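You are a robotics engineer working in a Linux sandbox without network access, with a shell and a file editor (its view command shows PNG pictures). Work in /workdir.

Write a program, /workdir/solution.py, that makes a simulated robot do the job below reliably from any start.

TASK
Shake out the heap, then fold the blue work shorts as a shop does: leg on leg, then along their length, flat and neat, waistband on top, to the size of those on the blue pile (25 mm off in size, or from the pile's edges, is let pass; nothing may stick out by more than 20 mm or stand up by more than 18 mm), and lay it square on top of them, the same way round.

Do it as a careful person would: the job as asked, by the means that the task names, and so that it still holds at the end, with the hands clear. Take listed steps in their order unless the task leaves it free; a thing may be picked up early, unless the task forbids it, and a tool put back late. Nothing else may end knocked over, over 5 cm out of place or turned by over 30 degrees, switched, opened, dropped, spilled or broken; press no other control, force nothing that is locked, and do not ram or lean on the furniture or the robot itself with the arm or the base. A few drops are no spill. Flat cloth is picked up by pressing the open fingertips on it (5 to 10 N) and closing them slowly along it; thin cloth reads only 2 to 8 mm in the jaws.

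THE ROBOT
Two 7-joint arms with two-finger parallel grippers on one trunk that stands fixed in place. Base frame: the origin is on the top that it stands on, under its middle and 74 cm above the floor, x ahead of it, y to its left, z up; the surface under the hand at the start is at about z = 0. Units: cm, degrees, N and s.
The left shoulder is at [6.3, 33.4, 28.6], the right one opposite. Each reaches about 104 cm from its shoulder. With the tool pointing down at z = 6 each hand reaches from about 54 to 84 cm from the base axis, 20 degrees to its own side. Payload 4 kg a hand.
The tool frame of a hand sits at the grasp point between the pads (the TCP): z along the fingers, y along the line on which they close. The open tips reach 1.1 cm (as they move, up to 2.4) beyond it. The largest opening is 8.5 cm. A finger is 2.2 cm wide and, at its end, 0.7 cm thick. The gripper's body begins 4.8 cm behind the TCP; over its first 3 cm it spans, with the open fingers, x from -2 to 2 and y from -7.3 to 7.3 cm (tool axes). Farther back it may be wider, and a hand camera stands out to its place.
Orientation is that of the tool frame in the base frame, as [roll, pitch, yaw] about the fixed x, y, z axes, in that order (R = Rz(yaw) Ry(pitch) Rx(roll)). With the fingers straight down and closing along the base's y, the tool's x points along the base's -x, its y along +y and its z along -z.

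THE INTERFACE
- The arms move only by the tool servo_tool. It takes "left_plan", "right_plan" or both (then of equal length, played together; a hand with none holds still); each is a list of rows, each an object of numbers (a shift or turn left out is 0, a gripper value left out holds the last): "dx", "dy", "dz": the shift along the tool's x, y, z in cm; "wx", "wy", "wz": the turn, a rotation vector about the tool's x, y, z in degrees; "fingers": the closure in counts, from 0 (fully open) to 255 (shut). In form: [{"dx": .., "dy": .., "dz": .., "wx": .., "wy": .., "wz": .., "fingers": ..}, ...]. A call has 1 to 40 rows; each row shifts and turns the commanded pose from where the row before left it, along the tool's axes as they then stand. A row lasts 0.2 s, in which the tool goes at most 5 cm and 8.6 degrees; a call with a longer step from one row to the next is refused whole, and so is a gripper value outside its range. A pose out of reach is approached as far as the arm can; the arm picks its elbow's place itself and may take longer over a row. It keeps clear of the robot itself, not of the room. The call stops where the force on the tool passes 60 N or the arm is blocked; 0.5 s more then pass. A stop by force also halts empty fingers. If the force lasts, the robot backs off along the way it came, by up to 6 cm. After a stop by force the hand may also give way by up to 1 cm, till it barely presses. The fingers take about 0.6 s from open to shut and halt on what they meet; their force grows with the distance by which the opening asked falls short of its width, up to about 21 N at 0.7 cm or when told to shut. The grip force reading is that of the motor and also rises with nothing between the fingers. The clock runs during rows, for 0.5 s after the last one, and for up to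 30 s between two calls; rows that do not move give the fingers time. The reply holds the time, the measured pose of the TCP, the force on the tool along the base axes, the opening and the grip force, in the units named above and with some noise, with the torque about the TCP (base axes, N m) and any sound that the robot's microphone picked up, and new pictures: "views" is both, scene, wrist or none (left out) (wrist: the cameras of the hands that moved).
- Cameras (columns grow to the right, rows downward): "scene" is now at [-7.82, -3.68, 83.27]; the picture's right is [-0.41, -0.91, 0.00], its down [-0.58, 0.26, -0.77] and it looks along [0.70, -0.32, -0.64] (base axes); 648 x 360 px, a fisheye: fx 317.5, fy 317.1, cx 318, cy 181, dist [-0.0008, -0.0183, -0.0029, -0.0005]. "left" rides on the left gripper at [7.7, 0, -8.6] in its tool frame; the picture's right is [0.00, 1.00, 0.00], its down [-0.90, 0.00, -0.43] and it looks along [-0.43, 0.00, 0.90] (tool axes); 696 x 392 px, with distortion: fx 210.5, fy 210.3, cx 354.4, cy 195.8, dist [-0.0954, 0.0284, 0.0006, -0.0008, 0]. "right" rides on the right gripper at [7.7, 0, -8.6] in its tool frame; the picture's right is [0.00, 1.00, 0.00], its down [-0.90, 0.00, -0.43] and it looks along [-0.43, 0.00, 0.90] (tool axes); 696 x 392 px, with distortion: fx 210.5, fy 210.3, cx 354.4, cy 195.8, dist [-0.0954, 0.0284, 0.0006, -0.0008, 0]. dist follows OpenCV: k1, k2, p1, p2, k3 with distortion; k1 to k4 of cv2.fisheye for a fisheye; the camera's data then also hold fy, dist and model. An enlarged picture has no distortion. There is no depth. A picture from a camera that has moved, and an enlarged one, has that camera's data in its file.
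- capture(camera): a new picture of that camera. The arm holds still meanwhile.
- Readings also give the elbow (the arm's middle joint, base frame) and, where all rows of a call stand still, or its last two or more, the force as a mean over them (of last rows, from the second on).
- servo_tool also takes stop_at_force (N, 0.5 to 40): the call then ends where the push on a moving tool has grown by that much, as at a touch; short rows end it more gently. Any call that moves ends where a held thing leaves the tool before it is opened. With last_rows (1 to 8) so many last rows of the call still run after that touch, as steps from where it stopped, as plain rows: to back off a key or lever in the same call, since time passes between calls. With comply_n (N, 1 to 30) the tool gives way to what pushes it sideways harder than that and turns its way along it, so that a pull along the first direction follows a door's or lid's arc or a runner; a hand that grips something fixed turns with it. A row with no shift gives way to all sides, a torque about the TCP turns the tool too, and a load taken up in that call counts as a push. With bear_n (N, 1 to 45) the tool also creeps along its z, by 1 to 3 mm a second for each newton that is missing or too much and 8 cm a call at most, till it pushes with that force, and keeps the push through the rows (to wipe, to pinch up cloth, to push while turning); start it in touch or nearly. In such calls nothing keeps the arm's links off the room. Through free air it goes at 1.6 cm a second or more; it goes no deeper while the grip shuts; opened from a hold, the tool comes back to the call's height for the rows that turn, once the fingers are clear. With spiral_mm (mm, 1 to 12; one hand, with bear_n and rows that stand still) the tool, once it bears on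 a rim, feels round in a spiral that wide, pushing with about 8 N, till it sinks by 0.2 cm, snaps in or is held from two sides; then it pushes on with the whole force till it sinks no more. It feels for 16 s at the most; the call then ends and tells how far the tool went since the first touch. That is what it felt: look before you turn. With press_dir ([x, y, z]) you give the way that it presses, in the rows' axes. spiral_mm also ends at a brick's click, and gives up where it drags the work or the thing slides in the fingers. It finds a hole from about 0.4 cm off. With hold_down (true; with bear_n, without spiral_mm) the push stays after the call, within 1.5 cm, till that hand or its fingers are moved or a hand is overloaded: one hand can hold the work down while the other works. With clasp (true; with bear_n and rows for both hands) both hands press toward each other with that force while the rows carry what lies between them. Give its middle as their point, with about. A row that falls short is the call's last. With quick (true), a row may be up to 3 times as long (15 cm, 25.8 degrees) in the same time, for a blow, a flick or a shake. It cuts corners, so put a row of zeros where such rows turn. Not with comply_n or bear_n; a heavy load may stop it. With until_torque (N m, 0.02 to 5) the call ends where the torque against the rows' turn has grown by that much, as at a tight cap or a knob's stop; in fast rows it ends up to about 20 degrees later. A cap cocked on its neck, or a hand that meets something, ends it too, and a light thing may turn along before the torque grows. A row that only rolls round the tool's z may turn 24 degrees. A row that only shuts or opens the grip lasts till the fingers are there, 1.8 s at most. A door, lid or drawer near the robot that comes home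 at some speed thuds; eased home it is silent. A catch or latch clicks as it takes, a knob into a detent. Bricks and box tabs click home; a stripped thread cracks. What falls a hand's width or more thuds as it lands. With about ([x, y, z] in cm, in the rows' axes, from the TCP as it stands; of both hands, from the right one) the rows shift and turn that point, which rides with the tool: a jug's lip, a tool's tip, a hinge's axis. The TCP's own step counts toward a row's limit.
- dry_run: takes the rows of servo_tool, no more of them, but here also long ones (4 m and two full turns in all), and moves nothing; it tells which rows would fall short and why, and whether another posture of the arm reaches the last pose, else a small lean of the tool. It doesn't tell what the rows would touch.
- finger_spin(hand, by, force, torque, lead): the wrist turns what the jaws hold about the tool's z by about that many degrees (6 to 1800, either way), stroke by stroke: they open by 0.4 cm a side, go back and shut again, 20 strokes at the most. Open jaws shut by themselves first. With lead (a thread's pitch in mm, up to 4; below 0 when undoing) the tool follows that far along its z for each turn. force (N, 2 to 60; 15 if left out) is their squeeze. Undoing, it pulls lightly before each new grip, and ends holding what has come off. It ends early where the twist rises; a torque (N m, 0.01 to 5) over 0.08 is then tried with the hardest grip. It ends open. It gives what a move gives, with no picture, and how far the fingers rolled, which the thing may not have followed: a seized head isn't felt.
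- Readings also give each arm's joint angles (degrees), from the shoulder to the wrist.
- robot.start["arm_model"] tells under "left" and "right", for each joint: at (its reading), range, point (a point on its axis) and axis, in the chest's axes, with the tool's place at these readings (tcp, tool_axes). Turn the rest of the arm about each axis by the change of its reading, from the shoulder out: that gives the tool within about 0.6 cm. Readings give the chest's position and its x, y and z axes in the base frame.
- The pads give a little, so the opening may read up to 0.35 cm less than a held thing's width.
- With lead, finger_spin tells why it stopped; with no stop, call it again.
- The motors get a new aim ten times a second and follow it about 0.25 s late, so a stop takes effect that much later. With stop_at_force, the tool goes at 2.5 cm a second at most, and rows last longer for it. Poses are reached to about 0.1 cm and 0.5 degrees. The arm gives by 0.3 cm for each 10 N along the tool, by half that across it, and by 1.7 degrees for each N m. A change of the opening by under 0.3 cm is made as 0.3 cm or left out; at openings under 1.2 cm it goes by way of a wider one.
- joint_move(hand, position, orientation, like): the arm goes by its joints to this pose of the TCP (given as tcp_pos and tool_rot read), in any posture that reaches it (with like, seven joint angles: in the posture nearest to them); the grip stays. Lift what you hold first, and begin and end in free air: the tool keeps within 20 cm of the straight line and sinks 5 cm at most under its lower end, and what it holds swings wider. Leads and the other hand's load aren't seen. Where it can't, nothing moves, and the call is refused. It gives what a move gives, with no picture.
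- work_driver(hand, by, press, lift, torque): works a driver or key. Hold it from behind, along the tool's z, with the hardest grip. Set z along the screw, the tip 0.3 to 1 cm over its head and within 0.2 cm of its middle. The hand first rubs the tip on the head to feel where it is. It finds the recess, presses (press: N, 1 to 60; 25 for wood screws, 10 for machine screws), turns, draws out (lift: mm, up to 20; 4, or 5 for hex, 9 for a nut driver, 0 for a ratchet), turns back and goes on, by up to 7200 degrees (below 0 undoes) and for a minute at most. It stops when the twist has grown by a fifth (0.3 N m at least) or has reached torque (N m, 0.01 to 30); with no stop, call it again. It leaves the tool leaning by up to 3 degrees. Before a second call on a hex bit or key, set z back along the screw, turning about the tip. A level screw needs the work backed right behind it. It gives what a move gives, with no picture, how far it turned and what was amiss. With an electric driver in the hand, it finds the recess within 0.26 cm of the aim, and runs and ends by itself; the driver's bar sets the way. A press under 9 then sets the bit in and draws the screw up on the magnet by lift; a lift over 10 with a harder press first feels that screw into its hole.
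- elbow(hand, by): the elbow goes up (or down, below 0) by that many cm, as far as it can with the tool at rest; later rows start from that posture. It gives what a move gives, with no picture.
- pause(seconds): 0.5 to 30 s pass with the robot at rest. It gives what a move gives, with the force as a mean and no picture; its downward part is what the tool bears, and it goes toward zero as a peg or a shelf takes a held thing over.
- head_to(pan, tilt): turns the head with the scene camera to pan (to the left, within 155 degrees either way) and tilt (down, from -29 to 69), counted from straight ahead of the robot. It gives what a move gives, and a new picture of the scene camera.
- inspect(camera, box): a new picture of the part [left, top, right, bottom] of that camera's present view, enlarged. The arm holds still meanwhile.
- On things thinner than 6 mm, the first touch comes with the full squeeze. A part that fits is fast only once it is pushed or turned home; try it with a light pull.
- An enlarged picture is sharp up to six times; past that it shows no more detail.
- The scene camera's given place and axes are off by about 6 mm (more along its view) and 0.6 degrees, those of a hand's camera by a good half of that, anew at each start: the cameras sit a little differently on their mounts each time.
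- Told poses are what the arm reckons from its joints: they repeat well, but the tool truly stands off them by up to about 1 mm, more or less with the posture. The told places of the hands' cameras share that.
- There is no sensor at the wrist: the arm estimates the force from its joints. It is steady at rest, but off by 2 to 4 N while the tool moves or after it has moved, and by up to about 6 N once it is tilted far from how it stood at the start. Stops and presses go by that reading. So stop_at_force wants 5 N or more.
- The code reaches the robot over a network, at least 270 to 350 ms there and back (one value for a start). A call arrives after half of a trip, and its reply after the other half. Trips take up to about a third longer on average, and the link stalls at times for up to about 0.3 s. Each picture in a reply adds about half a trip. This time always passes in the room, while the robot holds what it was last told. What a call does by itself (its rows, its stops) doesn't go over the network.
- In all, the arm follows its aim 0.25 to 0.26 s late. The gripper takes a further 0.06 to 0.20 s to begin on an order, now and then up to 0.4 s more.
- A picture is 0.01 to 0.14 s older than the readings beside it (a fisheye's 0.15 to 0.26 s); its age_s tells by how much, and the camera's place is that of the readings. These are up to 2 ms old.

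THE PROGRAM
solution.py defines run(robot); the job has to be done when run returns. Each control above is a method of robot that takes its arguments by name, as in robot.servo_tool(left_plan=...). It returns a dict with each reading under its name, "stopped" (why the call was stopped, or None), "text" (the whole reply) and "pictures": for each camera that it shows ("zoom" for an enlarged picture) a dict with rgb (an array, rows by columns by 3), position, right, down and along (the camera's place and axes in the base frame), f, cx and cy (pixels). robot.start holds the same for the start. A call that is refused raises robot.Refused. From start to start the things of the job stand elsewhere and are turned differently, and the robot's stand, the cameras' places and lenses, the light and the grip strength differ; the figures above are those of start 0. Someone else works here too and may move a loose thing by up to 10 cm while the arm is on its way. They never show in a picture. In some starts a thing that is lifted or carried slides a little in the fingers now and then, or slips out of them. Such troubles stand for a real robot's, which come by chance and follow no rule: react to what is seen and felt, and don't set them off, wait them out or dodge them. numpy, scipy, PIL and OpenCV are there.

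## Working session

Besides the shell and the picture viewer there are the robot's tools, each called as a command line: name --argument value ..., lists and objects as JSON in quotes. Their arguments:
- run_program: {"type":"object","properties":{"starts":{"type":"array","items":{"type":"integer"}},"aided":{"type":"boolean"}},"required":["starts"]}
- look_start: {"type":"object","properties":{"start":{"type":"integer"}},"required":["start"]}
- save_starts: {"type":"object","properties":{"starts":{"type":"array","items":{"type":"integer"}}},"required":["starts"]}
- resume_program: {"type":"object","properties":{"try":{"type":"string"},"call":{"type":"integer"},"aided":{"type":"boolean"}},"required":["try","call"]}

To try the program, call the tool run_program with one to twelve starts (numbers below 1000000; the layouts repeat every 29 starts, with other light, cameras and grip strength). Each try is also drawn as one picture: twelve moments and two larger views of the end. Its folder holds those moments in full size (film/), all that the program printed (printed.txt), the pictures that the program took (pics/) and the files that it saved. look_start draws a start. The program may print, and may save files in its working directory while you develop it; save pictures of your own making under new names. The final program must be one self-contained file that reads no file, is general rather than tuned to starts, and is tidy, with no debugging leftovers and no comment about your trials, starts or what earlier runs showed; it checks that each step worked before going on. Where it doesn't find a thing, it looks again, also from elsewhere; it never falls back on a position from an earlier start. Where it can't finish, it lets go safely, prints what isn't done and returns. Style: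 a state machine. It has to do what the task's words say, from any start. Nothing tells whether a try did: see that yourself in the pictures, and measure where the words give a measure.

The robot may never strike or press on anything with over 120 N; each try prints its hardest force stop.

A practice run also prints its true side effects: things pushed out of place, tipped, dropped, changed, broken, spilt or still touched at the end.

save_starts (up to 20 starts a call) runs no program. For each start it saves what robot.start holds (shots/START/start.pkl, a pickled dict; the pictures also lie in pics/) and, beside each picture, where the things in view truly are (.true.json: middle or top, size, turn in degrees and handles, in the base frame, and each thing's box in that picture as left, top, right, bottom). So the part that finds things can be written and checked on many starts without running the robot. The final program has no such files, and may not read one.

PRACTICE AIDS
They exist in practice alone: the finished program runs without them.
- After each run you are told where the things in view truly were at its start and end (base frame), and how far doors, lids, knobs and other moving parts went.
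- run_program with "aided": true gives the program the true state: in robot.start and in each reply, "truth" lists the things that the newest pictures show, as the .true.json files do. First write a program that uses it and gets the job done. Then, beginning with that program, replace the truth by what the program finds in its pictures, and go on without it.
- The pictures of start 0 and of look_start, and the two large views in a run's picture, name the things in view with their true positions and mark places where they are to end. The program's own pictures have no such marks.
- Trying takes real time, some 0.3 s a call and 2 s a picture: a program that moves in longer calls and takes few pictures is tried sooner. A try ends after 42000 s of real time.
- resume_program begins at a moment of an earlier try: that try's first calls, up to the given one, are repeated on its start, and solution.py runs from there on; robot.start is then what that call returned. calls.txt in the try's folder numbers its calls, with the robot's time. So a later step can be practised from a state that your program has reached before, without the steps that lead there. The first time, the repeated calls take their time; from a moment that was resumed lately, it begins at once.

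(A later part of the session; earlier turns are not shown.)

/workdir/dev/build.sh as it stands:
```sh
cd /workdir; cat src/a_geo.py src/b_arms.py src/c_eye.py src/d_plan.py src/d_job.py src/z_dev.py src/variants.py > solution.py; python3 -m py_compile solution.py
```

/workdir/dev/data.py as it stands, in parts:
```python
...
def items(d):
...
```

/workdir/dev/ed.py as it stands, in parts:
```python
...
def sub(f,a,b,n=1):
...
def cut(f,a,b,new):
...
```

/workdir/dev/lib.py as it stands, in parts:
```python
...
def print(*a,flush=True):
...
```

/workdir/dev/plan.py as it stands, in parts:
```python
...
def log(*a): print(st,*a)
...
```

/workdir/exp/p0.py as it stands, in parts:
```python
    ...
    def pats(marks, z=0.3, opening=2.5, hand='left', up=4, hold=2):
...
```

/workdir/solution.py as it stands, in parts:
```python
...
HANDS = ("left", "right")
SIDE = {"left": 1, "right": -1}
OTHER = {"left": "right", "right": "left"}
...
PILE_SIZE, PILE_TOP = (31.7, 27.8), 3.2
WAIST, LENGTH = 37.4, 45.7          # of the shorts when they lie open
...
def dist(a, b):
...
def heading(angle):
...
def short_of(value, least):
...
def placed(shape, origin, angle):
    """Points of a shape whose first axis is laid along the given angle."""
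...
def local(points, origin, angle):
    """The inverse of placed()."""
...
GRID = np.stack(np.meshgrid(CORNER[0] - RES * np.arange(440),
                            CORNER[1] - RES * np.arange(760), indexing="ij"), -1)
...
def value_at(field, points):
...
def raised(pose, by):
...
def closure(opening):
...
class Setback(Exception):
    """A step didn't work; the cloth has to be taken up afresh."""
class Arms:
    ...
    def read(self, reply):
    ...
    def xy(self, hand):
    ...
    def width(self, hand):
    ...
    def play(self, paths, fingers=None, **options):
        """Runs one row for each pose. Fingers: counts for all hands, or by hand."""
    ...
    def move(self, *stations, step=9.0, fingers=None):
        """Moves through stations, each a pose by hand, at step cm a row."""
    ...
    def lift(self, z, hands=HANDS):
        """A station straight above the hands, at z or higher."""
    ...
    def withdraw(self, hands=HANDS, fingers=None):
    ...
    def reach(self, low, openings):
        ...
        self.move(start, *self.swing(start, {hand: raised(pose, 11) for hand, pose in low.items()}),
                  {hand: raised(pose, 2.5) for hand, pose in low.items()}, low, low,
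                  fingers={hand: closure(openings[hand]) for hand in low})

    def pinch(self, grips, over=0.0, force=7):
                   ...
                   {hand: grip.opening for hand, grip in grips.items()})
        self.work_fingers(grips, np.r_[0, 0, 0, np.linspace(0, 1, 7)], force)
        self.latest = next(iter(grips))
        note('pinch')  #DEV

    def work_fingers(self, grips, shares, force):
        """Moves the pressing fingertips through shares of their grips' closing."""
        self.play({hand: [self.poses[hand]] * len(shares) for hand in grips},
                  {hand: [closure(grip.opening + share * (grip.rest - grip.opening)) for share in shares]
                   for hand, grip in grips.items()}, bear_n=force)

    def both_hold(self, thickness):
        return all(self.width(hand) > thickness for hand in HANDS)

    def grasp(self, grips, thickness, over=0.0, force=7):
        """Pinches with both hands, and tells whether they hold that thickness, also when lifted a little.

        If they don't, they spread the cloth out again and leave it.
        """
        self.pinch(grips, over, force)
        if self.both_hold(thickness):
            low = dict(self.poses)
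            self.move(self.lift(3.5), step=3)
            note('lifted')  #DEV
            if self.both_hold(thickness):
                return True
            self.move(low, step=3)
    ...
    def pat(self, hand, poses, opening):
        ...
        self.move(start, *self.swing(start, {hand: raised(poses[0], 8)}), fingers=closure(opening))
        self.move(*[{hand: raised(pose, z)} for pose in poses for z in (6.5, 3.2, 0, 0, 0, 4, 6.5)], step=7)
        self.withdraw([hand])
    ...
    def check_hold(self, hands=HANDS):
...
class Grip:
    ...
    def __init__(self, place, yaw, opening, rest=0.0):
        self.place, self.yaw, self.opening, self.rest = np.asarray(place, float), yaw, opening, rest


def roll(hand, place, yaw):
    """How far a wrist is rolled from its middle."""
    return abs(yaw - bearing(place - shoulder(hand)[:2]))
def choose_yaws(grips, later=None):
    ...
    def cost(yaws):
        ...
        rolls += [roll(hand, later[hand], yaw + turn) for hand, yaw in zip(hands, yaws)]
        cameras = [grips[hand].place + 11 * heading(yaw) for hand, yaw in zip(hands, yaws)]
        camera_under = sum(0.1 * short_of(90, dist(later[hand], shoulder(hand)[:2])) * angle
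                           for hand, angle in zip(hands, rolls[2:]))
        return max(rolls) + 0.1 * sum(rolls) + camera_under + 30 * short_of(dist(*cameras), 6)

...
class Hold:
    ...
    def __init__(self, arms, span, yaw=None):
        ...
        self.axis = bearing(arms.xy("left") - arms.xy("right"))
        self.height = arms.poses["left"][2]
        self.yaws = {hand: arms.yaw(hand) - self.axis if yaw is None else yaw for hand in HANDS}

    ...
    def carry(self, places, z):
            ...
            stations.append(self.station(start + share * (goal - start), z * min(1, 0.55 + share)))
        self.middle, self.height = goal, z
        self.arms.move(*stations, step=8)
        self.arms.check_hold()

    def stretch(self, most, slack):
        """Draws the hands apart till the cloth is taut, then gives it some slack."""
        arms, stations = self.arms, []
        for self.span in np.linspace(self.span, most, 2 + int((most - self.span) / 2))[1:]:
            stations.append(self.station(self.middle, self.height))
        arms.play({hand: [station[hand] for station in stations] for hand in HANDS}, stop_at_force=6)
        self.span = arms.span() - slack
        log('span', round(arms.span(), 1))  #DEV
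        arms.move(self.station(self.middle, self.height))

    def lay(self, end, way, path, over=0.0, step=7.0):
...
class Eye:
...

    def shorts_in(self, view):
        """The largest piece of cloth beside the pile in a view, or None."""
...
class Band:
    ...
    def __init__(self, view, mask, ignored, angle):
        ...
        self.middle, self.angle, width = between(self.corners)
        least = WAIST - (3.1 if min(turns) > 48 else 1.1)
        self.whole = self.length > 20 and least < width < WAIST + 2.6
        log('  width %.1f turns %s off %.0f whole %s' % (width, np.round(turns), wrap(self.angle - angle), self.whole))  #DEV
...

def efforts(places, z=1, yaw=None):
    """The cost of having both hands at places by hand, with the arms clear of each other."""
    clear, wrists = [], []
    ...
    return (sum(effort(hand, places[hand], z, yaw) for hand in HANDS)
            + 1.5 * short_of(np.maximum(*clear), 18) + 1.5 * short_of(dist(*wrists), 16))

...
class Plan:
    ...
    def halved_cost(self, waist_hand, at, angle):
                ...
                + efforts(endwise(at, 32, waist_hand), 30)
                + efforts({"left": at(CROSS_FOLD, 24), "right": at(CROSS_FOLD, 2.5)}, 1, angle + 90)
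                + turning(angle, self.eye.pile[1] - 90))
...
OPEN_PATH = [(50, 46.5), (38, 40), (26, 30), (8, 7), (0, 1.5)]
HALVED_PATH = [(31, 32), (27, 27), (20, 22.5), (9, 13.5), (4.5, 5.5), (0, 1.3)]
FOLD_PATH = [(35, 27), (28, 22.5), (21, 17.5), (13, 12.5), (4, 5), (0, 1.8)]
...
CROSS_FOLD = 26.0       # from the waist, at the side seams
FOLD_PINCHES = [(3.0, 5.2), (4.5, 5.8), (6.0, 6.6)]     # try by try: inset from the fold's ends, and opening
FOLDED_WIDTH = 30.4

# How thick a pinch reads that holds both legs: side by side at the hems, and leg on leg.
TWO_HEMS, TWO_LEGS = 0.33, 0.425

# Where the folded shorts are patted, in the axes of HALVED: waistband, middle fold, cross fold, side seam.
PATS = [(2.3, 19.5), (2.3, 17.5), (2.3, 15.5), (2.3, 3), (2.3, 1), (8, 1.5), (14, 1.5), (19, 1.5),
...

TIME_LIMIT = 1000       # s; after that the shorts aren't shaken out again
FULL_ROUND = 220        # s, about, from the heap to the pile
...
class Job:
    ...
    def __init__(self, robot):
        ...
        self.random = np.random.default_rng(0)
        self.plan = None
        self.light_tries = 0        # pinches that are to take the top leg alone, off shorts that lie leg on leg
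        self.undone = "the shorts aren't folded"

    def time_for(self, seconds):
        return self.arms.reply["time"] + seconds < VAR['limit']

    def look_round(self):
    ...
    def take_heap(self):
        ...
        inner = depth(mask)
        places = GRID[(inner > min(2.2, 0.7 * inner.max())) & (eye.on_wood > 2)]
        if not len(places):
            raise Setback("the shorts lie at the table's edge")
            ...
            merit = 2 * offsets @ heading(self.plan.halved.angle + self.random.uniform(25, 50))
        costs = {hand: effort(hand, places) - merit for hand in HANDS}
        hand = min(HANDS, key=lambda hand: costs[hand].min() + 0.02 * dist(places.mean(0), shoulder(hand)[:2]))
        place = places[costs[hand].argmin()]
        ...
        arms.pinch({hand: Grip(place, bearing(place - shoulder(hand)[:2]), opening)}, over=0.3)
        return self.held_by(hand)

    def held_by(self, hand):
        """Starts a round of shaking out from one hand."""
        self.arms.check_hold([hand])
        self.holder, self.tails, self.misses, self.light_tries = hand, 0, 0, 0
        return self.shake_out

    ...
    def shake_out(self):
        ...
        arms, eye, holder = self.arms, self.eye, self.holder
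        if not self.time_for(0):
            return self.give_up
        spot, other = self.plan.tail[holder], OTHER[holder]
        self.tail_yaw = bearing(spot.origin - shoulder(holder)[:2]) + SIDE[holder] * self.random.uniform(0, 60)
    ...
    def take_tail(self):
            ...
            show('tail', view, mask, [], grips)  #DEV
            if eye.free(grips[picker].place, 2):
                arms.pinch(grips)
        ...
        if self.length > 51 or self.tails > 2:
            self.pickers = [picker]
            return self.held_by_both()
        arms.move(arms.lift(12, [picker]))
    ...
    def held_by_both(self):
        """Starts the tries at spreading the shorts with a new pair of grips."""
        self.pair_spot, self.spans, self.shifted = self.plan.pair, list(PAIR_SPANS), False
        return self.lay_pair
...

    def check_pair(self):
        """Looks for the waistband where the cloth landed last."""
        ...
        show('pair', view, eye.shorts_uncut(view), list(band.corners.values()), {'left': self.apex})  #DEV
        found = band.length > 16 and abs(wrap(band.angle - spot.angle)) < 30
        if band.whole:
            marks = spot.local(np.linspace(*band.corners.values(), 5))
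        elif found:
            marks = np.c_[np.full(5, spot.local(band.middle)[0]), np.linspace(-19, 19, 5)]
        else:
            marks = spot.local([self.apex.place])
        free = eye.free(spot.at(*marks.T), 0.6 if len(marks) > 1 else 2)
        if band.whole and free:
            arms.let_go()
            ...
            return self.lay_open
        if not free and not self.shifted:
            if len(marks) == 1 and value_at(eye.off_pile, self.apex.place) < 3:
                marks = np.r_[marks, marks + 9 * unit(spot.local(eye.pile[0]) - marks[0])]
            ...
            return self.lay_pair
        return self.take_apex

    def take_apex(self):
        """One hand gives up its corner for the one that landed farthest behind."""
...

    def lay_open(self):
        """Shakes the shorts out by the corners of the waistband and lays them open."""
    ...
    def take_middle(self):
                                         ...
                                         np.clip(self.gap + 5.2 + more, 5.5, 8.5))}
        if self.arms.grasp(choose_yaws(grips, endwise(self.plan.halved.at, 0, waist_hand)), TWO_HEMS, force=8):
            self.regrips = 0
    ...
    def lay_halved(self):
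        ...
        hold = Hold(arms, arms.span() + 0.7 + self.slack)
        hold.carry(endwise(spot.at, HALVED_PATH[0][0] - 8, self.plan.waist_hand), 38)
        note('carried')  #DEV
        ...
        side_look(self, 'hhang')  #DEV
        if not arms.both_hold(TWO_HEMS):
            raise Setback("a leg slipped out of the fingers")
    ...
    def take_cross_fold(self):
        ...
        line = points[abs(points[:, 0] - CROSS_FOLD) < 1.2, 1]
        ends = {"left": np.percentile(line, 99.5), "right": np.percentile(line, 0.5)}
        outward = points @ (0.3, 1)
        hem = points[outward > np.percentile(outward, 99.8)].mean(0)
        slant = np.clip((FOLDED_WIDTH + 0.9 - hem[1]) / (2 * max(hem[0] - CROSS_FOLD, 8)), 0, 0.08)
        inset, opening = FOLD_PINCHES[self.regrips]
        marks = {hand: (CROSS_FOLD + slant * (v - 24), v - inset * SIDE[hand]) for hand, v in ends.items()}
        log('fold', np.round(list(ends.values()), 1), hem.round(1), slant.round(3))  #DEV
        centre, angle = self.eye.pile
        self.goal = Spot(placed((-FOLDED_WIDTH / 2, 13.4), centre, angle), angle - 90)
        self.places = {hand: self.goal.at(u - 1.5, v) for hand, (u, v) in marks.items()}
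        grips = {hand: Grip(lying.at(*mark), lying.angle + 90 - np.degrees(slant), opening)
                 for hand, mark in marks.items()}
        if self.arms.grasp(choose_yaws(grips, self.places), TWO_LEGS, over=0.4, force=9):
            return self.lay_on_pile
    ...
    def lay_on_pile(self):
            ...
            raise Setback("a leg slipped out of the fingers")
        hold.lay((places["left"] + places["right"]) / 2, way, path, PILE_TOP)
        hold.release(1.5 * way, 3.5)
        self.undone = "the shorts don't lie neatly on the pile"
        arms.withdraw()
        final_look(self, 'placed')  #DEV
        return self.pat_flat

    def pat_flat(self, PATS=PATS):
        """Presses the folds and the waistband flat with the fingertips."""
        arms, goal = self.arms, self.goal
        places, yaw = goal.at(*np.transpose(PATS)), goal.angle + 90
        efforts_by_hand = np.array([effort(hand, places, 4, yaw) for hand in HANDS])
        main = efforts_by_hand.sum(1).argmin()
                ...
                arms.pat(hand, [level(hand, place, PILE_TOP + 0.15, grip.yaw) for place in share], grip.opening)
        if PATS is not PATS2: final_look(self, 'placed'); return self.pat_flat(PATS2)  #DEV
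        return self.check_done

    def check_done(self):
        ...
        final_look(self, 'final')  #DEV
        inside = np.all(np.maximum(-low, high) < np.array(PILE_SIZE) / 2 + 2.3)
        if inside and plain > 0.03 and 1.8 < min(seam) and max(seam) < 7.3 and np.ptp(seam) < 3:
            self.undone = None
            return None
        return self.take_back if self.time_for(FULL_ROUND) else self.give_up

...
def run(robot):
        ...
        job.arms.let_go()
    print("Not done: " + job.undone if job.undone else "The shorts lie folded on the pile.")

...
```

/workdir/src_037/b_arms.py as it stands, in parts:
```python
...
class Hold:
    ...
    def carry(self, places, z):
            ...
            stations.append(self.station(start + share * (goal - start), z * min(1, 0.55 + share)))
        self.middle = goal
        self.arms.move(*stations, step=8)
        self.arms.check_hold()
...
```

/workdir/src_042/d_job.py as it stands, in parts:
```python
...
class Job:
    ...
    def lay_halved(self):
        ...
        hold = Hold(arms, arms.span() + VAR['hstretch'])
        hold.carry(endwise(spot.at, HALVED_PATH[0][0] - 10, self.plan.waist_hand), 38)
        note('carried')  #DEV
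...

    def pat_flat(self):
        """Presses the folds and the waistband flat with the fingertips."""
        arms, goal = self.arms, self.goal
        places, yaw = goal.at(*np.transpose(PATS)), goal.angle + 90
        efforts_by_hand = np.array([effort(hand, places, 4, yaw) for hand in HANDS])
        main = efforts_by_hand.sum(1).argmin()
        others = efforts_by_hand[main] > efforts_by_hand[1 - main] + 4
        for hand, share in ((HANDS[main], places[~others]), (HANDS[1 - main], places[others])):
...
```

View /workdir/dev/m.png

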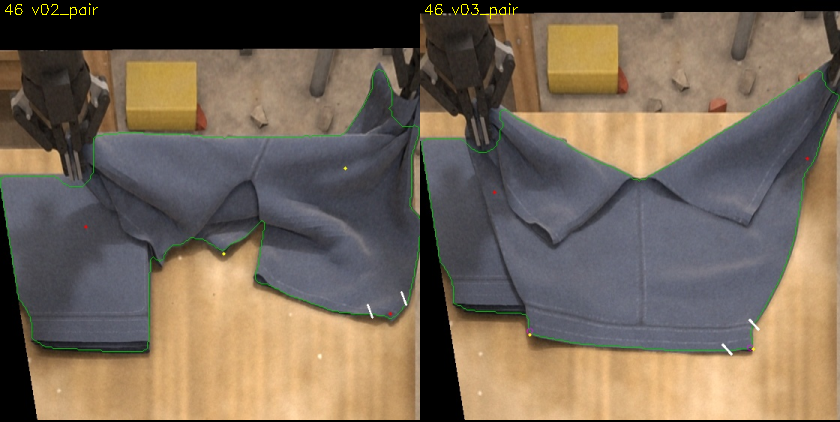

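```bash
cd /workdir && cat dev/ed.py && cat > /tmp/e1.py <<'E'
exec(open('/workdir/dev/ed.py').read())
# ---- arms
sub(B,'''                  {hand: raised(pose, 2.5) for hand, pose in low.items()}, low, low,
''','''                  *[{hand: raised(pose, z) for hand, pose in low.items()} for z in (4.6, 3, 1.4, 0, 0)],
''')
sub(B,'''        self.work_fingers(grips, np.r_[0, 0, 0, np.linspace(0, 1, 7)], force)
        self.latest = next(iter(grips))
        note('pinch')  #DEV
''','''        self.latest = next(iter(grips))
        for _ in range(2):
            stop = self.work_fingers(grips, np.r_[0, 0, 0, np.linspace(0, 1, 7)], force)["stopped"]
            note('pinch')  #DEV
            if not stop:
                return
            log('STOP pinch', stop)  #DEV
        self.let_go(grips)
        raise Setback("a pinch was stopped: " + stop)
''')
sub(B,'''        self.play({hand: [self.poses[hand]] * len(shares) for hand in grips},
                  {hand: [closure(grip.opening + share * (grip.rest - grip.opening)) for share in shares]
                   for hand, grip in grips.items()}, bear_n=force)

    def both_hold(self, thickness):
        return all(self.width(hand) > thickness for hand in HANDS)

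    def grasp(self, grips, thickness, over=0.0, force=7):
        """Pinches with both hands, and tells whether they hold that thickness, also when lifted a little.

        If they don't, they spread the cloth out again and leave it.
        """
        self.pinch(grips, over, force)
        if self.both_hold(thickness):
            low = dict(self.poses)
            self.move(self.lift(3.5), step=3)
            note('lifted')  #DEV
            if self.both_hold(thickness):
''','''        return self.play({hand: [self.poses[hand]] * len(shares) for hand in grips},
                         {hand: [closure(grip.opening + share * (grip.rest - grip.opening)) for share in shares]
                          for hand, grip in grips.items()}, bear_n=force)

    def both_hold(self, least, most=(2, 2)):
        """Whether what the left and the right hand hold is as thick as it should be."""
        return all(low < self.width(hand) < high for hand, low, high in zip(HANDS, least, most))

    def grasp(self, grips, least, most=(2, 2), over=0.0, force=8):
        """Pinches with both hands, and tells whether they hold the right thickness, also when lifted a little.

        If they don't, they spread the cloth out again and leave it.
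        """
        self.pinch(grips, over, force)
        if self.both_hold(least):
            low = dict(self.poses)
            self.move(self.lift(3.5), step=3)
            note('lifted')  #DEV
            if self.both_hold(least, most):
''')
sub(B,'for z in (6.5, 3.2, 0, 0, 0, 4, 6.5)], step=7)','for z in (6.5, 3.2, 1.1, 0, 0, 0, 4, 6.5)], step=7)')
sub(B,'''        cameras = [grips[hand].place + 11 * heading(yaw) for hand, yaw in zip(hands, yaws)]
''','''        one, other = (grips[hand].place + np.outer((6, 8.5, 11), heading(yaw)) for hand, yaw in zip(hands, yaws))
''')
sub(B,'''camera_under + 30 * short_of(dist(*cameras), 6)''','''camera_under + 60 * short_of(dist(one[:, None], other).min(), 6)''')
sub(B,'''    def stretch(self, most, slack):
        """Draws the hands apart till the cloth is taut, then gives it some slack."""
        arms, stations = self.arms, []
        for self.span in np.linspace(self.span, most, 2 + int((most - self.span) / 2))[1:]:
            stations.append(self.station(self.middle, self.height))
        arms.play({hand: [station[hand] for station in stations] for hand in HANDS}, stop_at_force=6)
        self.span = arms.span() - slack
        log('span', round(arms.span(), 1))  #DEV
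        arms.move(self.station(self.middle, self.height))
''','''    def stretch(self, least, most, z):
        """Draws the hands apart at a height till the cloth is taut, then gives it some slack."""
        arms, stations, self.span = self.arms, [], least
        arms.move(self.station(self.middle, z), step=4)
        for self.span in np.linspace(least, most, 2 + int((most - least) / 2))[1:]:
            stations.append(self.station(self.middle, z))
        arms.play({hand: [station[hand] for station in stations] for hand in HANDS}, stop_at_force=6)
        self.span = arms.span() - 2
        log('span', round(arms.span(), 1))  #DEV
        arms.move(self.station(self.middle, z))
''')
sub(B,'''        self.height = arms.poses["left"][2]
''','')
sub(B,'''        self.middle, self.height = goal, z
''','''        self.middle = goal
''')
sub(B,'''        self.place, self.yaw, self.opening, self.rest = np.asarray(place, float), yaw, opening, rest
''','''        self.place, self.yaw, self.opening, self.rest = np.asarray(place, float), yaw, opening, rest

    def tips(self):
        return placed([(0, self.opening / 2), (0, -self.opening / 2)], self.place, self.yaw)
''')
# ---- eye
sub(C,'''        least = WAIST - (3.1 if min(turns) > 48 else 1.1)
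''','''        least = WAIST - (5.1 if min(turns) > 65 else 3.1 if min(turns) > 48 else 1.1)
''')
sub(C,'''    def shorts_in(self, view):''','''    def within_reach(self, grip):
        """Whether a pinch is well on the table, with both fingertips beside the pile."""
        return self.free(grip.place, 2) and value_at(self.off_pile, grip.tips()).min() > 0.3

    def shorts_in(self, view):''')
# ---- plan
sub(P,'''def efforts(places, z=1, yaw=None):
    """The cost of having both hands at places by hand, with the arms clear of each other."""''','''def efforts(places, z=1, yaw=None, caution=1.5):
    """The cost of having both hands at places by hand, with the arms clear of each other."""''')
sub(P,'''+ 1.5 * short_of(dist(*wrists), 16))''','''+ caution * short_of(dist(*wrists), 16))''')
sub(P,'''                + efforts({"left": at(CROSS_FOLD, 24), "right": at(CROSS_FOLD, 2.5)}, 1, angle + 90)''','''                + efforts({"left": at(CROSS_FOLD, 22.8), "right": at(CROSS_FOLD, 4.3)}, 1, angle + 90, caution=6)''')
# ---- job
sub(J,'HALVED_PATH = [(31, 32), (27, 27), (20, 22.5), (9, 13.5), (4.5, 5.5), (0, 1.3)]','HALVED_PATH = [(34, 31), (32, 27.5), (23.5, 22.5), (11.5, 13.5), (3.5, 5.5), (0, 1.3)]')
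sub(J,'''FOLD_PINCHES = [(3.0, 5.2), (4.5, 5.8), (6.0, 6.6)]     # try by try: inset from the fold's ends, and opening
''','''LEG_WIDTH = 26.5        # along the cross fold
# Pinches at the cross fold, one after the other: inset from its ends, opening, and the most
# that the one at the side seams may read (more is a double pleat, which the lower leg slips out of).
FOLD_PINCHES = [(3.6, 6.3, 0.95), (4.6, 6.8, 1.05), (3.2, 7.2, 2), (4.2, 5.8, 2)]
''')
sub(J,'''# How thick a pinch reads that holds both legs: side by side at the hems, and leg on leg.
TWO_HEMS, TWO_LEGS = 0.33, 0.425
''','''# The least that the two hands read when they hold both legs: side by side, and leg on leg.
TWO_HEMS, TWO_LEGS = (0.33, 0.33), (0.46, 0.42)
''')
cut(J,'# Where the folded shorts are patted','TIME_LIMIT','''# Where the folded shorts are patted, in the axes of HALVED; the second round goes between the first's places.
PATS = [[(2.3, 19.5), (2.3, 17.5), (2.3, 15.5), (2.3, 3), (2.3, 1), (8, 1.5), (14, 1.5), (19, 1.5),
         (23, 1.5), (23.2, 4.5), (23.5, 9), (23.8, 14), (24.1, 19), (24.4, 23.5), (24.6, 26.5),
         (19, 24.5), (13.5, 22.5), (15, 28.5), (9, 28.5), (8, 20), (14, 12), (14, 8.5), (14, 5), (2.3, 2)],
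        [(2.3, 13), (2.3, 10.5), (2.3, 8), (2.3, 5.5), (5, 1.5), (11, 1.5), (16.5, 1.5), (21, 3.5),
         (23.3, 6.7), (23.6, 11.5), (24, 16.5), (24.2, 21.3), (21.5, 26), (16, 24), (12, 26), (9, 23.5),
         (5.5, 18), (8, 14), (8, 9), (8, 5), (19, 7), (19, 13), (19, 19)]]

''')
sub(J,'''        self.undone = "the shorts aren't folded"

    def time_for''','''        self.pats = None            # the rounds of patting still to do, once the shorts are over the pile

    def time_for''')
sub(J,'''        self.plan = None
''','''        self.plan = None
        self.done = False
''')
sub(J,'''        places = GRID[(inner > min(2.2, 0.7 * inner.max())) & (eye.on_wood > 2)]
''','''        places = GRID[(inner > min(2.2, 0.7 * inner.max())) & (eye.on_wood > 2)]
''')
sub(J,'''        costs = {hand: effort(hand, places) - merit for hand in HANDS}
''','''        merit -= 10 * short_of(value_at(eye.off_pile, places), 4.5)
        costs = {hand: effort(hand, places) - merit for hand in HANDS}
''')
sub(J,'''        self.holder, self.tails, self.misses, self.light_tries = hand, 0, 0, 0
''','''        self.holder, self.tails, self.misses, self.light_tries, self.pats = hand, 0, 0, 0, None
''')
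sub(J,'if eye.free(grips[picker].place, 2):','if eye.within_reach(grips[picker]):')
sub(J,'''            self.pickers = [picker]
            return self.held_by_both()''','''            self.keeper = None
            return self.held_by_both()''')
cut(J,'''        self.pair_spot, self.spans, self.shifted = self.plan.pair''','''    def check_pair''','''        self.pair_spot, self.spans, self.shifted, self.widest = self.plan.pair, list(PAIR_SPANS), False, 0
        return self.lay_pair

    def lay_pair(self):
        """Shakes and spreads the shorts by two far corners. These are both hems once the waistband lands last."""
        arms, spot, span = self.arms, self.pair_spot, self.spans[0]
        if not self.time_for(0):
            return self.give_up
        hold = Hold(arms, 26, yaw=-90)
        hold.carry(abreast(spot.at, -PAIR_PATH[0][0], span), 61)
        arms.shake(stroke=10)
        hold.stretch(np.clip(self.widest - 3, 32, span), span + 2, 54)
        self.widest = max(self.widest, hold.span)
        arms.shake()
        hold.lay(spot.origin, spot.way, PAIR_PATH)
        return self.check_pair

''')
sub(J,'''        found = band.length > 16 and''','''        found = band.length > 19 and''')
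sub(J,'''            marks = spot.local(np.linspace(*band.corners.values(), 5))
''','''            marks = spot.local(np.linspace(*band.corners.values(), 5))
            marks = np.r_[marks, marks[[0, -1]] + [(4.5, -2), (4.5, 2)]]
''')
sub(J,'''        free = eye.free(spot.at(*marks.T), 0.6 if len(marks) > 1 else 2)
''','''        free = eye.free(spot.at(*marks.T), 0.6) if len(marks) > 1 else eye.within_reach(self.apex)
''')
sub(J,'''        if not free and not self.shifted:
            if len(marks) == 1 and value_at(eye.off_pile, self.apex.place) < 3:''','''        if not free and not self.shifted and (len(marks) > 1 or self.keeper is None):
            if len(marks) == 1 and value_at(eye.off_pile, self.apex.place) < 4:''')
cut(J,'''        return self.take_apex

    def take_apex''','''    def lay_open''','''        return self.take_apex if self.keeper is None else self.hang_afresh

    def take_apex(self):
        """One hand gives up its corner for the one that landed farthest behind."""
        arms, place = self.arms, self.apex.place
        aside = self.widest > 45 and abs(self.pair_spot.local(place)[1]) > 5
        hands = sorted(HANDS, key=lambda hand: dist(place, arms.xy(hand)) if aside else hand != self.holder)
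        able = [hand for hand in hands if dist(place, arms.xy(OTHER[hand])) > 22
                and efforts({hand: place[None], OTHER[hand]: arms.xy(OTHER[hand])[None]}) < 10]
        log('apex', hands, able)  #DEV
        if not able or not self.eye.within_reach(self.apex):
            self.keeper = OTHER[self.holder]
            return self.hang_afresh
        self.keeper = OTHER[able[0]]
        arms.let_go(able[:1])
        arms.pinch(choose_yaws({able[0]: self.apex}))
        arms.check_hold()
        return self.held_by_both()

    def hang_afresh(self):
        """The shorts are twisted between the hands; they untwist when they hang from one."""
        self.arms.let_go([OTHER[self.keeper]])
        return self.held_by(self.keeper)

''')
sub(J,'TWO_HEMS, force=8):','TWO_HEMS):')
sub(J,'HALVED_PATH[0][0] - 8,','HALVED_PATH[0][0] - 10,')
cut(J,'''        ends = {"left": np.percentile(line, 99.5)''','''        outward = ''','''        right, left = np.percentile(line, (0.5, 99.5))
''')
cut(J,'''        inset, opening = FOLD_PINCHES[self.regrips]''','''        centre, angle = self.eye.pile
        self.goal''','''        inset, opening, most = FOLD_PINCHES[self.regrips]
        half = max((left - right) / 2 - inset - max(left - right - LEG_WIDTH, 0), 8.4)
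        ends = {hand: (left + right) / 2 + SIDE[hand] * half for hand in HANDS}
        marks = {hand: (CROSS_FOLD + slant * (v - 24), v) for hand, v in ends.items()}
        log('fold', np.round([left, right], 1), hem.round(1), slant.round(3))  #DEV
''')
sub(J,'self.goal.at(u - 1.5, v)','self.goal.at(u + 1.1 - opening / 2, v)')
sub(J,'TWO_LEGS, over=0.4, force=9):','TWO_LEGS, (most, 2), over=0.4, force=9):')
sub(J,'''        hold.lay((places["left"] + places["right"]) / 2, way, path, PILE_TOP)
        hold.release(1.5 * way, 3.5)
        self.undone = "the shorts don't lie neatly on the pile"
''','''        self.pats = list(PATS)
        hold.lay((places["left"] + places["right"]) / 2, way, path, PILE_TOP)
        hold.release(1.5 * way, 3.5)
''')
sub(J,'''    def pat_flat(self, PATS=PATS):
        """Presses the folds and the waistband flat with the fingertips."""
        arms, goal = self.arms, self.goal
        places, yaw = goal.at(*np.transpose(PATS)), goal.angle + 90
''','''    def pat_flat(self):
        """Presses the folds and the waistband flat with the fingertips."""
        arms, goal = self.arms, self.goal
        if not self.pats:
            return self.check_done
        places, yaw = goal.at(*np.transpose(self.pats.pop(0))), goal.angle + 90
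''')
sub(J,'''        if PATS is not PATS2: final_look(self, 'placed'); return self.pat_flat(PATS2)  #DEV
        return self.check_done
''','''        final_look(self, 'placed')  #DEV
        return self.pat_flat
''')
sub(J,'''        inside = np.all(np.maximum(-low, high) < np.array(PILE_SIZE) / 2 + 2.3)
        if inside and plain > 0.03 and 1.8 < min(seam) and max(seam) < 7.3 and np.ptp(seam) < 3:
            self.undone = None
            return None
''','''        inside = np.all(np.r_[-low, high] - np.tile(PILE_SIZE, 2) / 2 < (1.8, 2.2, 2.1, 1.6))
        self.done = inside and plain > 0.03 and 1.8 < min(seam) and max(seam) < 7.3 and np.ptp(seam) < 3
        if self.done:
            return None
''')
sub(J,'''                self.undone = "the shorts aren't folded"
                return self.held_by(hand)
            arms.withdraw([hand], fingers=closure(4))
        return self.give_up
''','''                return self.held_by(hand)
            arms.withdraw([hand], fingers=closure(4))
        self.pats = None
        return self.take_heap
''')
sub(J,'''        if not self.time_for(0):
            return self.give_up
        return self.take_heap if''','''        if holder is None and self.pats is not None:
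            return self.pat_flat
        if not self.time_for(0):
            return self.give_up
        return self.take_heap if''')
sub(J,'''    print("Not done: " + job.undone if job.undone else "The shorts lie folded on the pile.")''','''    print("The shorts lie folded on the pile." if job.done else "Not done: the shorts aren't folded." if job.pats is None
          else "Not done: the shorts don't lie neatly on the pile.")''')
E
python3 /tmp/e1.py && sh dev/build.sh && grep -n "undone\|pickers\|\.height" solution.py; python3 dev/plan.py 0 9 12 19 20 22 25 2 7 13 14 15
```

```text
J='/workdir/src/d_job.py'; B='/workdir/src/b_arms.py'; P='/workdir/src/d_plan.py'; Z='/workdir/src/z_dev.py'; C='/workdir/src/c_eye.py'; A='/workdir/src/a_geo.py'
def sub(f,a,b,n=1):
    s=open(f).read(); assert s.count(a)>=1,(f,a); open(f,'w').write(s.replace(a,b) if n==0 else s.replace(a,b,n))
def cut(f,a,b,new):
    s=open(f).read(); i=s.index(a); j=s.index(b,i); open(f,'w').write(s[:i]+new+s[j:])
0 plan right ([29.0, -21.0], 70.0, 1.7) ([29.0, 6.0], -70.0, 1.0) ([71.0, -21.0], 15.0, 0.1) ([28.0, -18.0], 45.0, 3.3) ([28.0, -18.0], 25.0, 3.7)
9 plan right ([30.0, -6.0], 90.0, 1.6) ([32.0, 2.0], -70.0, 1.0) ([72.0, -14.0], 15.0, 0.0) ([24.0, -14.0], 25.0, 2.0) ([26.0, -21.0], 15.0, 2.3)
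12 plan left ([28.0, -28.0], 80.0, 3.2) ([28.0, 15.0], -80.0, 2.1) ([66.0, -16.0], 10.0, 2.0) ([32.0, 10.0], -75.0, 7.3) ([16.0, -12.0], -70.0, 16.0)
19 plan right ([29.0, -8.0], 70.0, 1.0) ([29.0, 26.0], -80.0, 3.0) ([77.0, 28.0], 10.0, 5.8) ([28.0, 3.0], 45.0, 9.3) ([42.0, -9.0], 45.0, 0.0)
20 plan left ([28.0, -20.0], 80.0, 4.9) ([29.0, 24.0], -80.0, 2.2) ([64.0, -26.0], 5.0, 3.5) ([32.0, 4.0], -75.0, 13.5) ([14.0, 20.0], -60.0, 25.5)
22 plan right ([29.0, -21.0], 70.0, 1.9) ([32.0, 2.0], -70.0, 1.0) ([71.0, -24.0], 10.0, 0.0) ([28.0, -18.0], 45.0, 3.0) ([28.0, -20.0], 25.0, 3.3)
25 plan right ([29.0, -8.0], 70.0, 1.0) ([29.0, 21.0], -80.0, 2.6) ([74.0, 16.0], -20.0, 6.3) ([28.0, -3.0], 45.0, 4.5) ([42.0, -15.0], 45.0, 0.1)
2 plan left ([29.0, -12.0], 80.0, 1.5) ([36.0, -2.0], -40.0, 1.7) ([71.0, -9.0], 10.0, 0.1) ([28.0, -2.0], -5.0, 2.9) ([18.0, -14.0], -30.0, 0.5)
7 plan left ([29.0, -21.0], 80.0, 2.0) ([40.0, -4.0], -40.0, 1.8) ([68.0, -8.0], 15.0, 0.9) ([28.0, -2.0], -10.0, 3.5) ([20.0, -15.0], -35.0, 0.8)
13 plan left ([29.0, -26.0], 40.0, 2.6) ([38.0, -3.0], -50.0, 2.1) ([66.0, -9.0], 15.0, 5.3) ([20.0, -4.0], 0.0, 6.0) ([18.0, -15.0], -35.0, 2.3)
14 plan left ([29.0, -18.0], 80.0, 2.0) ([36.0, -2.0], -40.0, 1.7) ([70.0, -8.0], 15.0, 0.4) ([26.0, -2.0], -5.0, 3.0) ([20.0, -14.0], -35.0, 0.5)
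15 plan left ([29.0, -12.0], 80.0, 1.5) ([36.0, -2.0], -40.0, 1.7) ([71.0, -9.0], 10.0, 0.0) ([28.0, 3.0], -15.0, 2.7) ([20.0, -14.0], -30.0, 0.2)
7.567381858825684
```

View /workdir/dev/m.png

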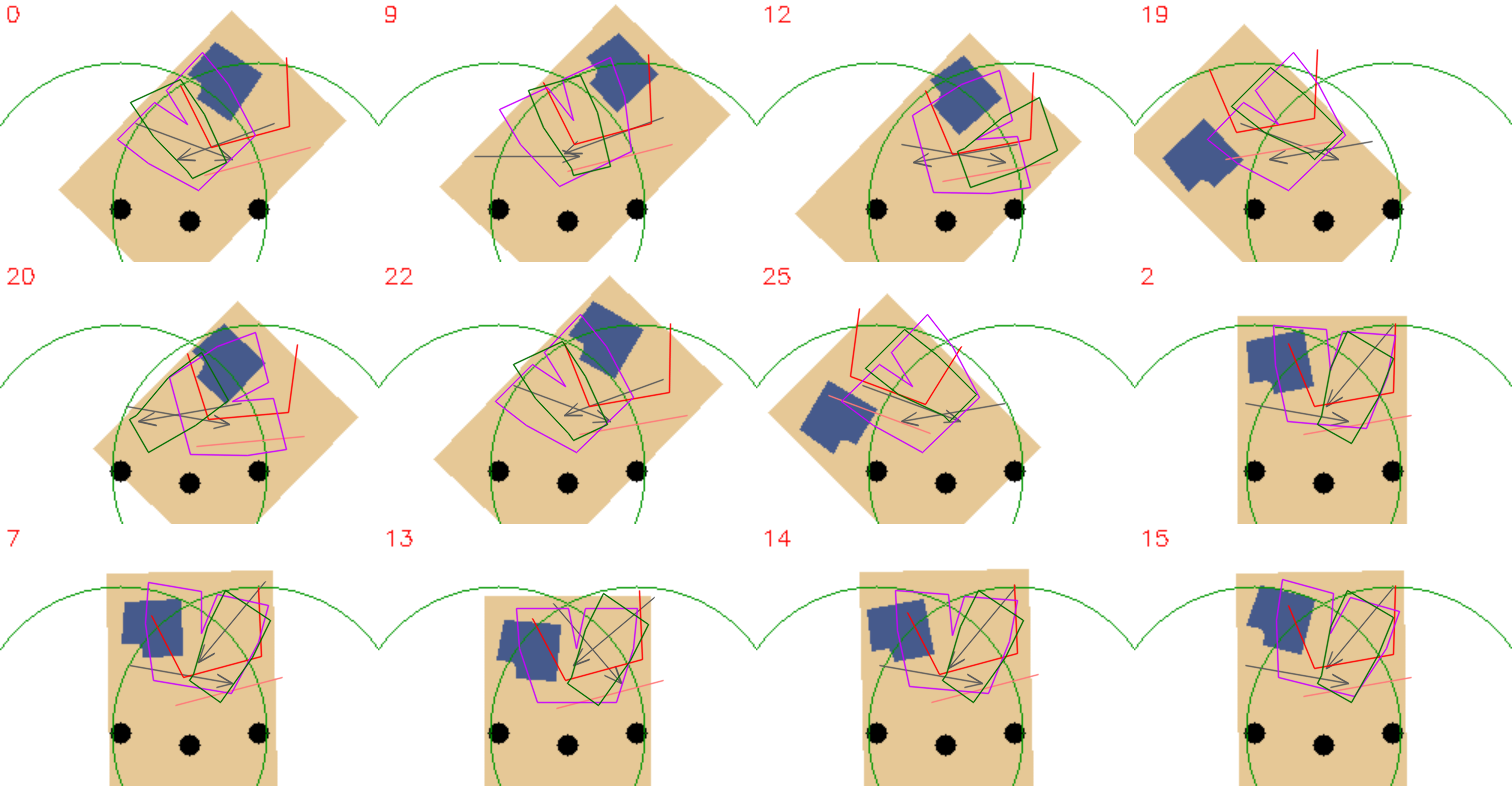

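```bash
cd /workdir && cat dev/mock.py; for s in 12 20 3; do echo "## $s"; timeout 500 python3 dev/mock.py $s 2>&1 | cut -c1-170 | tail -45; done
```

```text
"""Kinematic stand-in: checks row limits, reach and code paths with drawn pictures."""
import sys,os,pickle,glob,inspect as I; sys.path.insert(0,'/workdir/dev'); import cam
st=int(sys.argv[1]); d=f'/tmp/mock_start{st}'; os.makedirs(d,exist_ok=True); os.chdir(d)
for f in glob.glob('*.jpg'): os.remove(f)
exec(open('/workdir/solution.py').read())
TB=pickle.load(open('/workdir/dev/tables.pkl','rb'))[st%29]; PL=pickle.load(open('/workdir/dev/piles.pkl','rb'))[st%29]
wide=cam.load(sorted(glob.glob(f'/workdir/runs/0[01]*_start{st%29}/pics/005_scene.png'))[-1])
exec(open('/workdir/dev/fake.py').read()); _D['st']=st
class Refused(Exception): pass
class Robot:
    Refused=Refused
    def __init__(s):
        s.p={h:np.array([40.,30*SIDE[h],30]) for h in HANDS}; s.R={h:DOWN.copy() for h in HANDS}; s.w=dict.fromkeys(HANDS,8.5); s.t=0; s.start=s.rep(); s.taut=iter([56]*40)
    def rep(s,**k):
        r={'time':round(s.t,1),'stopped':None,'text':'','pictures':{},**k}
        for h in HANDS:
            r[h+'_tcp_pos']=s.p[h].tolist(); r[h+'_tool_rot']=Rotation.from_matrix(s.R[h]).as_euler('xyz',degrees=True).tolist(); r[h+'_width']=s.w[h]; r[h+'_ft_force']=[0,0,0]; r[h+'_joint angles']=[-SIDE[h]*bearing(s.p[h]-shoulder(h)),0,0,0,0,0,0]
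            w=s.p[h]-31*s.R[h][:,2]-shoulder(h); D=np.linalg.norm(w); e=np.arctan2(w[2],np.hypot(*w[:2]))+np.arccos(np.clip((42.1**2+D*D-31.4**2)/(2*42.1*D),-1,1))
            r[h+'_elbow']=shoulder(h)+42.1*np.r_[np.cos(e)*unit(w[:2]),np.sin(e)]
        return r
    def servo_tool(s,left_plan=None,right_plan=None,quick=False,stop_at_force=None,**k):
        P={h:p for h,p in (('left',left_plan),('right',right_plan)) if p}; n={len(p) for p in P.values()}; assert len(n)==1 and 1<=min(n)<=40,n
        lim=next(s.taut) if stop_at_force else 999; worst=0; gap=99; roll=0
        for i in range(min(n)):
            for h,p in P.items():
                r=p[i]; dd=np.array([r.get(x,0) for x in ('dx','dy','dz')]); w=np.array([r.get(x,0) for x in ('wx','wy','wz')]); m=3 if quick else 1
                assert np.linalg.norm(dd)<=5*m and np.linalg.norm(w)<=8.6*m,(i,h,dd,w)
                s.p[h]=s.p[h]+s.R[h]@dd; s.R[h]=s.R[h]@Rotation.from_rotvec(w,degrees=True).as_matrix()
                if 'fingers' in r: assert 0<=r['fingers']<=255; s.w[h]=max(0.8,8.5*(1-r['fingers']/255))
                a=s.R[h][:,2]; worst=max(worst,float(posture(h,s.p[h]+TIP*a,np.degrees(np.arccos(np.clip(-a[2],-1,1)))*unit(a[:2]))[0]))
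                out=bearing(s.p[h]-31*a-shoulder(h)); x=s.R[h][:,0]; lean=np.degrees(np.arccos(np.clip(-a[2],-1,1)))*unit(a[:2]); yw=bearing((tool_axes([0,0,0,0,*lean])@DOWN).T@x)
                roll=max(roll,abs(wrap(yw-out)))
            s.t+=0.2
            A=Arms.__new__(Arms); A.reply=s.rep(); pts={h:[(x,r) for a,b,r in A.links()[4*k:4*k+4]+A.grippers()[3*k:3*k+3] for x in np.linspace(a,b,6)] for k,h in enumerate(HANDS)}
            gap=min(gap,min(dist(x,y)-r-q for x,r in pts['left'] for y,q in pts['right']))
            if dist(s.p['left'],s.p['right'])>lim: break
        if worst>1 or gap<2 or roll>135: log('  MOCK strain %.1f gap %.1f roll %.0f'%(worst,gap,roll),[f.function for f in I.stack()[2:5]],s.p['left'].round(),s.p['right'].round())
        s.t+=0.9; return s.rep()
    def joint_move(s,hand,position,orientation,like=None):
        s.p[hand]=np.array(position); s.R[hand]=Rotation.from_euler('xyz',orientation,degrees=True).as_matrix(); s.t+=6; return s.rep()
    def draw(s,p): return drawn(p,TB,(np.array(PL[:2]),PL[2]))
    def elbow(s,hand,by): return s.rep()
    def head_to(s,pan,tilt): return s.rep(pictures={'scene':s.draw(wide)})
    def capture(s,camera):
        if camera=='scene': return s.rep(pictures={camera:s.draw(wide)})
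        R=s.R[camera]; p=dict(rgb=np.zeros((392,696,3),'u1'),position=s.p[camera]+R@[7.7,0,-8.6],right=R@[0,1,0],down=R@[-.9,0,-.43],along=R@[-.43,0,.9],f=210,cx=348,cy=196)
        s.hp=p; return s.rep(pictures={camera:s.draw(p)})
    def inspect(s,camera,box):
        assert box[2]>box[0] and box[3]>box[1]
        if camera!='scene': return {'pictures':{'zoom':s.draw(dict(s.hp,rgb=np.zeros((784,1392,3),'u1'),f=420,cx=696,cy=392))}}
        r=cam.ray(wide,[[(box[0]+box[2])/2,(box[1]+box[3])/2],[box[0],box[1]]]); a=r[0]; rt=unit(np.cross(wide['down'],a))
        p=dict(rgb=np.zeros((648,648,3),'u1'),position=np.array(wide['position']),along=a,right=rt,down=np.cross(a,rt),f=324*317/(max(box[2]-box[0],box[3]-box[1])/2),cx=324,cy=324)
        return {'pictures':{'zoom':s.draw(p)}}
_D['truth']={'own_corners':[[0,0,0]]*4,'neck':[0,0,0],'top_z':0,'lies_open':0,'corners':[[0,0,0]]*4}
run(Robot()); print(st,open('log.txt').read() if len(sys.argv)>2 else ''.join(l for l in open('log.txt') if l.startswith(('plan','  MOCK','SETB','Trace','NOTE','pair ','apex'))))
## 12
Traceback (most recent call last):
  File "/workdir/dev/mock.py", line 55, in <module>
    run(Robot()); print(st,open('log.txt').read() if len(sys.argv)>2 else ''.join(l for l in open('log.txt') if l.startswith(('plan','  MOCK','SETB','Trace','NOTE','pair 
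    ~~~^^^^^^^^^
  File "<string>", line 1825, in run
  File "<string>", line 1760, in run
  File "<string>", line 1444, in check_pair
  File "<string>", line 878, in around
  File "<string>", line 835, in enlarged
  File "/workdir/dev/mock.py", line 53, in inspect
    return {'pictures':{'zoom':s.draw(p)}}
                               ~~~~~~^^^
  File "/workdir/dev/mock.py", line 41, in draw
    def draw(s,p): return drawn(p,TB,(np.array(PL[:2]),PL[2]))
                          ~~~~~^^^^^^^^^^^^^^^^^^^^^^^^^^^^^^^
  File "<string>", line 28, in drawn
  File "<string>", line 13, in shape
AttributeError: 'Job' object has no attribute 'pickers'
## 20
Traceback (most recent call last):
  File "/workdir/dev/mock.py", line 55, in <module>
    run(Robot()); print(st,open('log.txt').read() if len(sys.argv)>2 else ''.join(l for l in open('log.txt') if l.startswith(('plan','  MOCK','SETB','Trace','NOTE','pair 
    ~~~^^^^^^^^^
  File "<string>", line 1825, in run
  File "<string>", line 1760, in run
  File "<string>", line 1444, in check_pair
  File "<string>", line 878, in around
  File "<string>", line 835, in enlarged
  File "/workdir/dev/mock.py", line 53, in inspect
    return {'pictures':{'zoom':s.draw(p)}}
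                               ~~~~~~^^^
  File "/workdir/dev/mock.py", line 41, in draw
    def draw(s,p): return drawn(p,TB,(np.array(PL[:2]),PL[2]))
                          ~~~~~^^^^^^^^^^^^^^^^^^^^^^^^^^^^^^^
  File "<string>", line 28, in drawn
  File "<string>", line 13, in shape
AttributeError: 'Job' object has no attribute 'pickers'
## 3
Traceback (most recent call last):
  File "/workdir/dev/mock.py", line 55, in <module>
    run(Robot()); print(st,open('log.txt').read() if len(sys.argv)>2 else ''.join(l for l in open('log.txt') if l.startswith(('plan','  MOCK','SETB','Trace','NOTE','pair 
    ~~~^^^^^^^^^
  File "<string>", line 1825, in run
  File "<string>", line 1760, in run
  File "<string>", line 1444, in check_pair
  File "<string>", line 878, in around
  File "<string>", line 835, in enlarged
  File "/workdir/dev/mock.py", line 53, in inspect
    return {'pictures':{'zoom':s.draw(p)}}
                               ~~~~~~^^^
  File "/workdir/dev/mock.py", line 41, in draw
    def draw(s,p): return drawn(p,TB,(np.array(PL[:2]),PL[2]))
                          ~~~~~^^^^^^^^^^^^^^^^^^^^^^^^^^^^^^^
  File "<string>", line 28, in drawn
  File "<string>", line 13, in shape
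AttributeError: 'Job' object has no attribute 'pickers'
```

```bash
cd /workdir && cat dev/fake.py
```

```text
# ---- drawn stand-ins for the cloth
import inspect as I
OPEN=[(0,18.7),(26,27),(44.5,29),(44.5,3.3),(27,2),(26,0),(27,-2),(44.5,-3.3),(44.5,-29),(26,-27),(0,-18.7)]
NARROW=[(u,v*0.4 if abs(v)<4 else v) for u,v in OPEN]
_F={'done':0}
def shape(pile):
    names=('take_heap','take_tail','check_pair','check_open','close_gap','check_halved','look_round','take_cross_fold','lay_on_pile','pat_flat','lay_open','lay_halved','recover','check_done','shake_out')
    who=[f.function for f in I.stack(0) if f.function in names][0]; job=_D['job']
    P=lambda s,sp: placed(s,sp.origin,sp.angle)
    if who=='take_tail': return P([(12,0),(20,6),(45,8),(45,-8),(20,-6)],job.plan.tail[job.holder]),None,0.5
    if who=='check_pair':
        if len(job.pickers)<2: return P([(-34,12*(-1)**_D['st']),(0,26),(0,-26)],job.pair_spot),None,0.5
        if len(job.spans)==3 and _D['st']%3==0: return P([(-30,5),(-24,14),(0,26),(0,-26),(-30,-18.5)],job.pair_spot),P([(-25.7,4),(-25.7,-18)],job.pair_spot),0.5
        return P([(-31,18.5),(0,26),(0,-26),(-31,-18.5)],job.pair_spot),P([(-26.7,18),(-26.7,-18)],job.pair_spot),0.5
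    if who in('check_open','close_gap'): return P(OPEN if who=='check_open' else NARROW,job.plan.open),P([(4.3,19),(4.3,-19)],job.plan.open),0.5
    if who=='check_halved': return P(HALVED,job.plan.halved),P([(4.3,0),(4.3,18)],job.plan.halved),0.5
    if who=='check_done':
        _F['done']+=1
        return placed(FOLDED,*pile),P([(4.3,0),(4.3,18)],job.goal) if _F['done']>2 or not VAR.get('redo') else None,4.2
    if who in ('lay_on_pile','pat_flat','shake_out'): return placed(FOLDED,*pile),None,3.2
    return placed([(-46,-9),(-28,-9),(-26,10),(-46,8)],pile[0],round(pile[1]/45)*45 if pile[1]<120 else 145),None,0.5
def drawn(p,table,pile):
    im=np.full(p['rgb'].shape,(120,100,80),'u1')
    def poly(P,z,c):
        uv,ok=project(p,lifted(outline(np.asarray(P,float),1),z)); cv2.fillPoly(im,[np.round(np.clip(uv,-2000,2000)*8).astype('i4')],c,cv2.LINE_AA,shift=3)
    poly(table,0,(200,150,90)); poly(placed(FOLDED,*pile),3.2,(80,85,100))
    s,seam,z=shape(pile); poly(s,z,(80,85,100))
    if seam is not None:
        uv,_=project(p,lifted(np.linspace(*seam,20),z)); cv2.polylines(im,[np.round(uv*8).astype('i4')],False,(56,60,70),2,cv2.LINE_AA,3)
    return dict(p,rgb=im)
Eye.hanging_length=lambda s,v,h: 62.0 if _D['job'].tails or _D['st']%2 else 45.0
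```

```bash
cd /workdir && sed -i "s/if len(job.pickers)<2: return/_F['p']=_F.get('p',0)+1\n        if job.keeper is None or _F['p']==2: return/; s/len(job.spans)==3/len(job.spans)==2/" dev/fake.py && for s in 12 20 3 0 19 25; do (timeout 550 python3 dev/mock.py $s > /tmp/mock$s.txt 2>&1 &) ; done; sleep 45; for s in 12 20 3 0 19 25; do echo "## $s"; cut -c1-170 /tmp/mock$s.txt | tail -32; done
```

```text
## 12
## 20
## 3
## 0
## 19
## 25
```

```bash
sleep 60; for s in 12 20 3 0 19 25; do echo "## $s"; cut -c1-170 /tmp/mock$s.txt | tail -32; done; nproc; ps aux | grep mock.py | wc -l
```

```text
## 12
## 20
## 3
## 0
## 19
## 25
2
13
```

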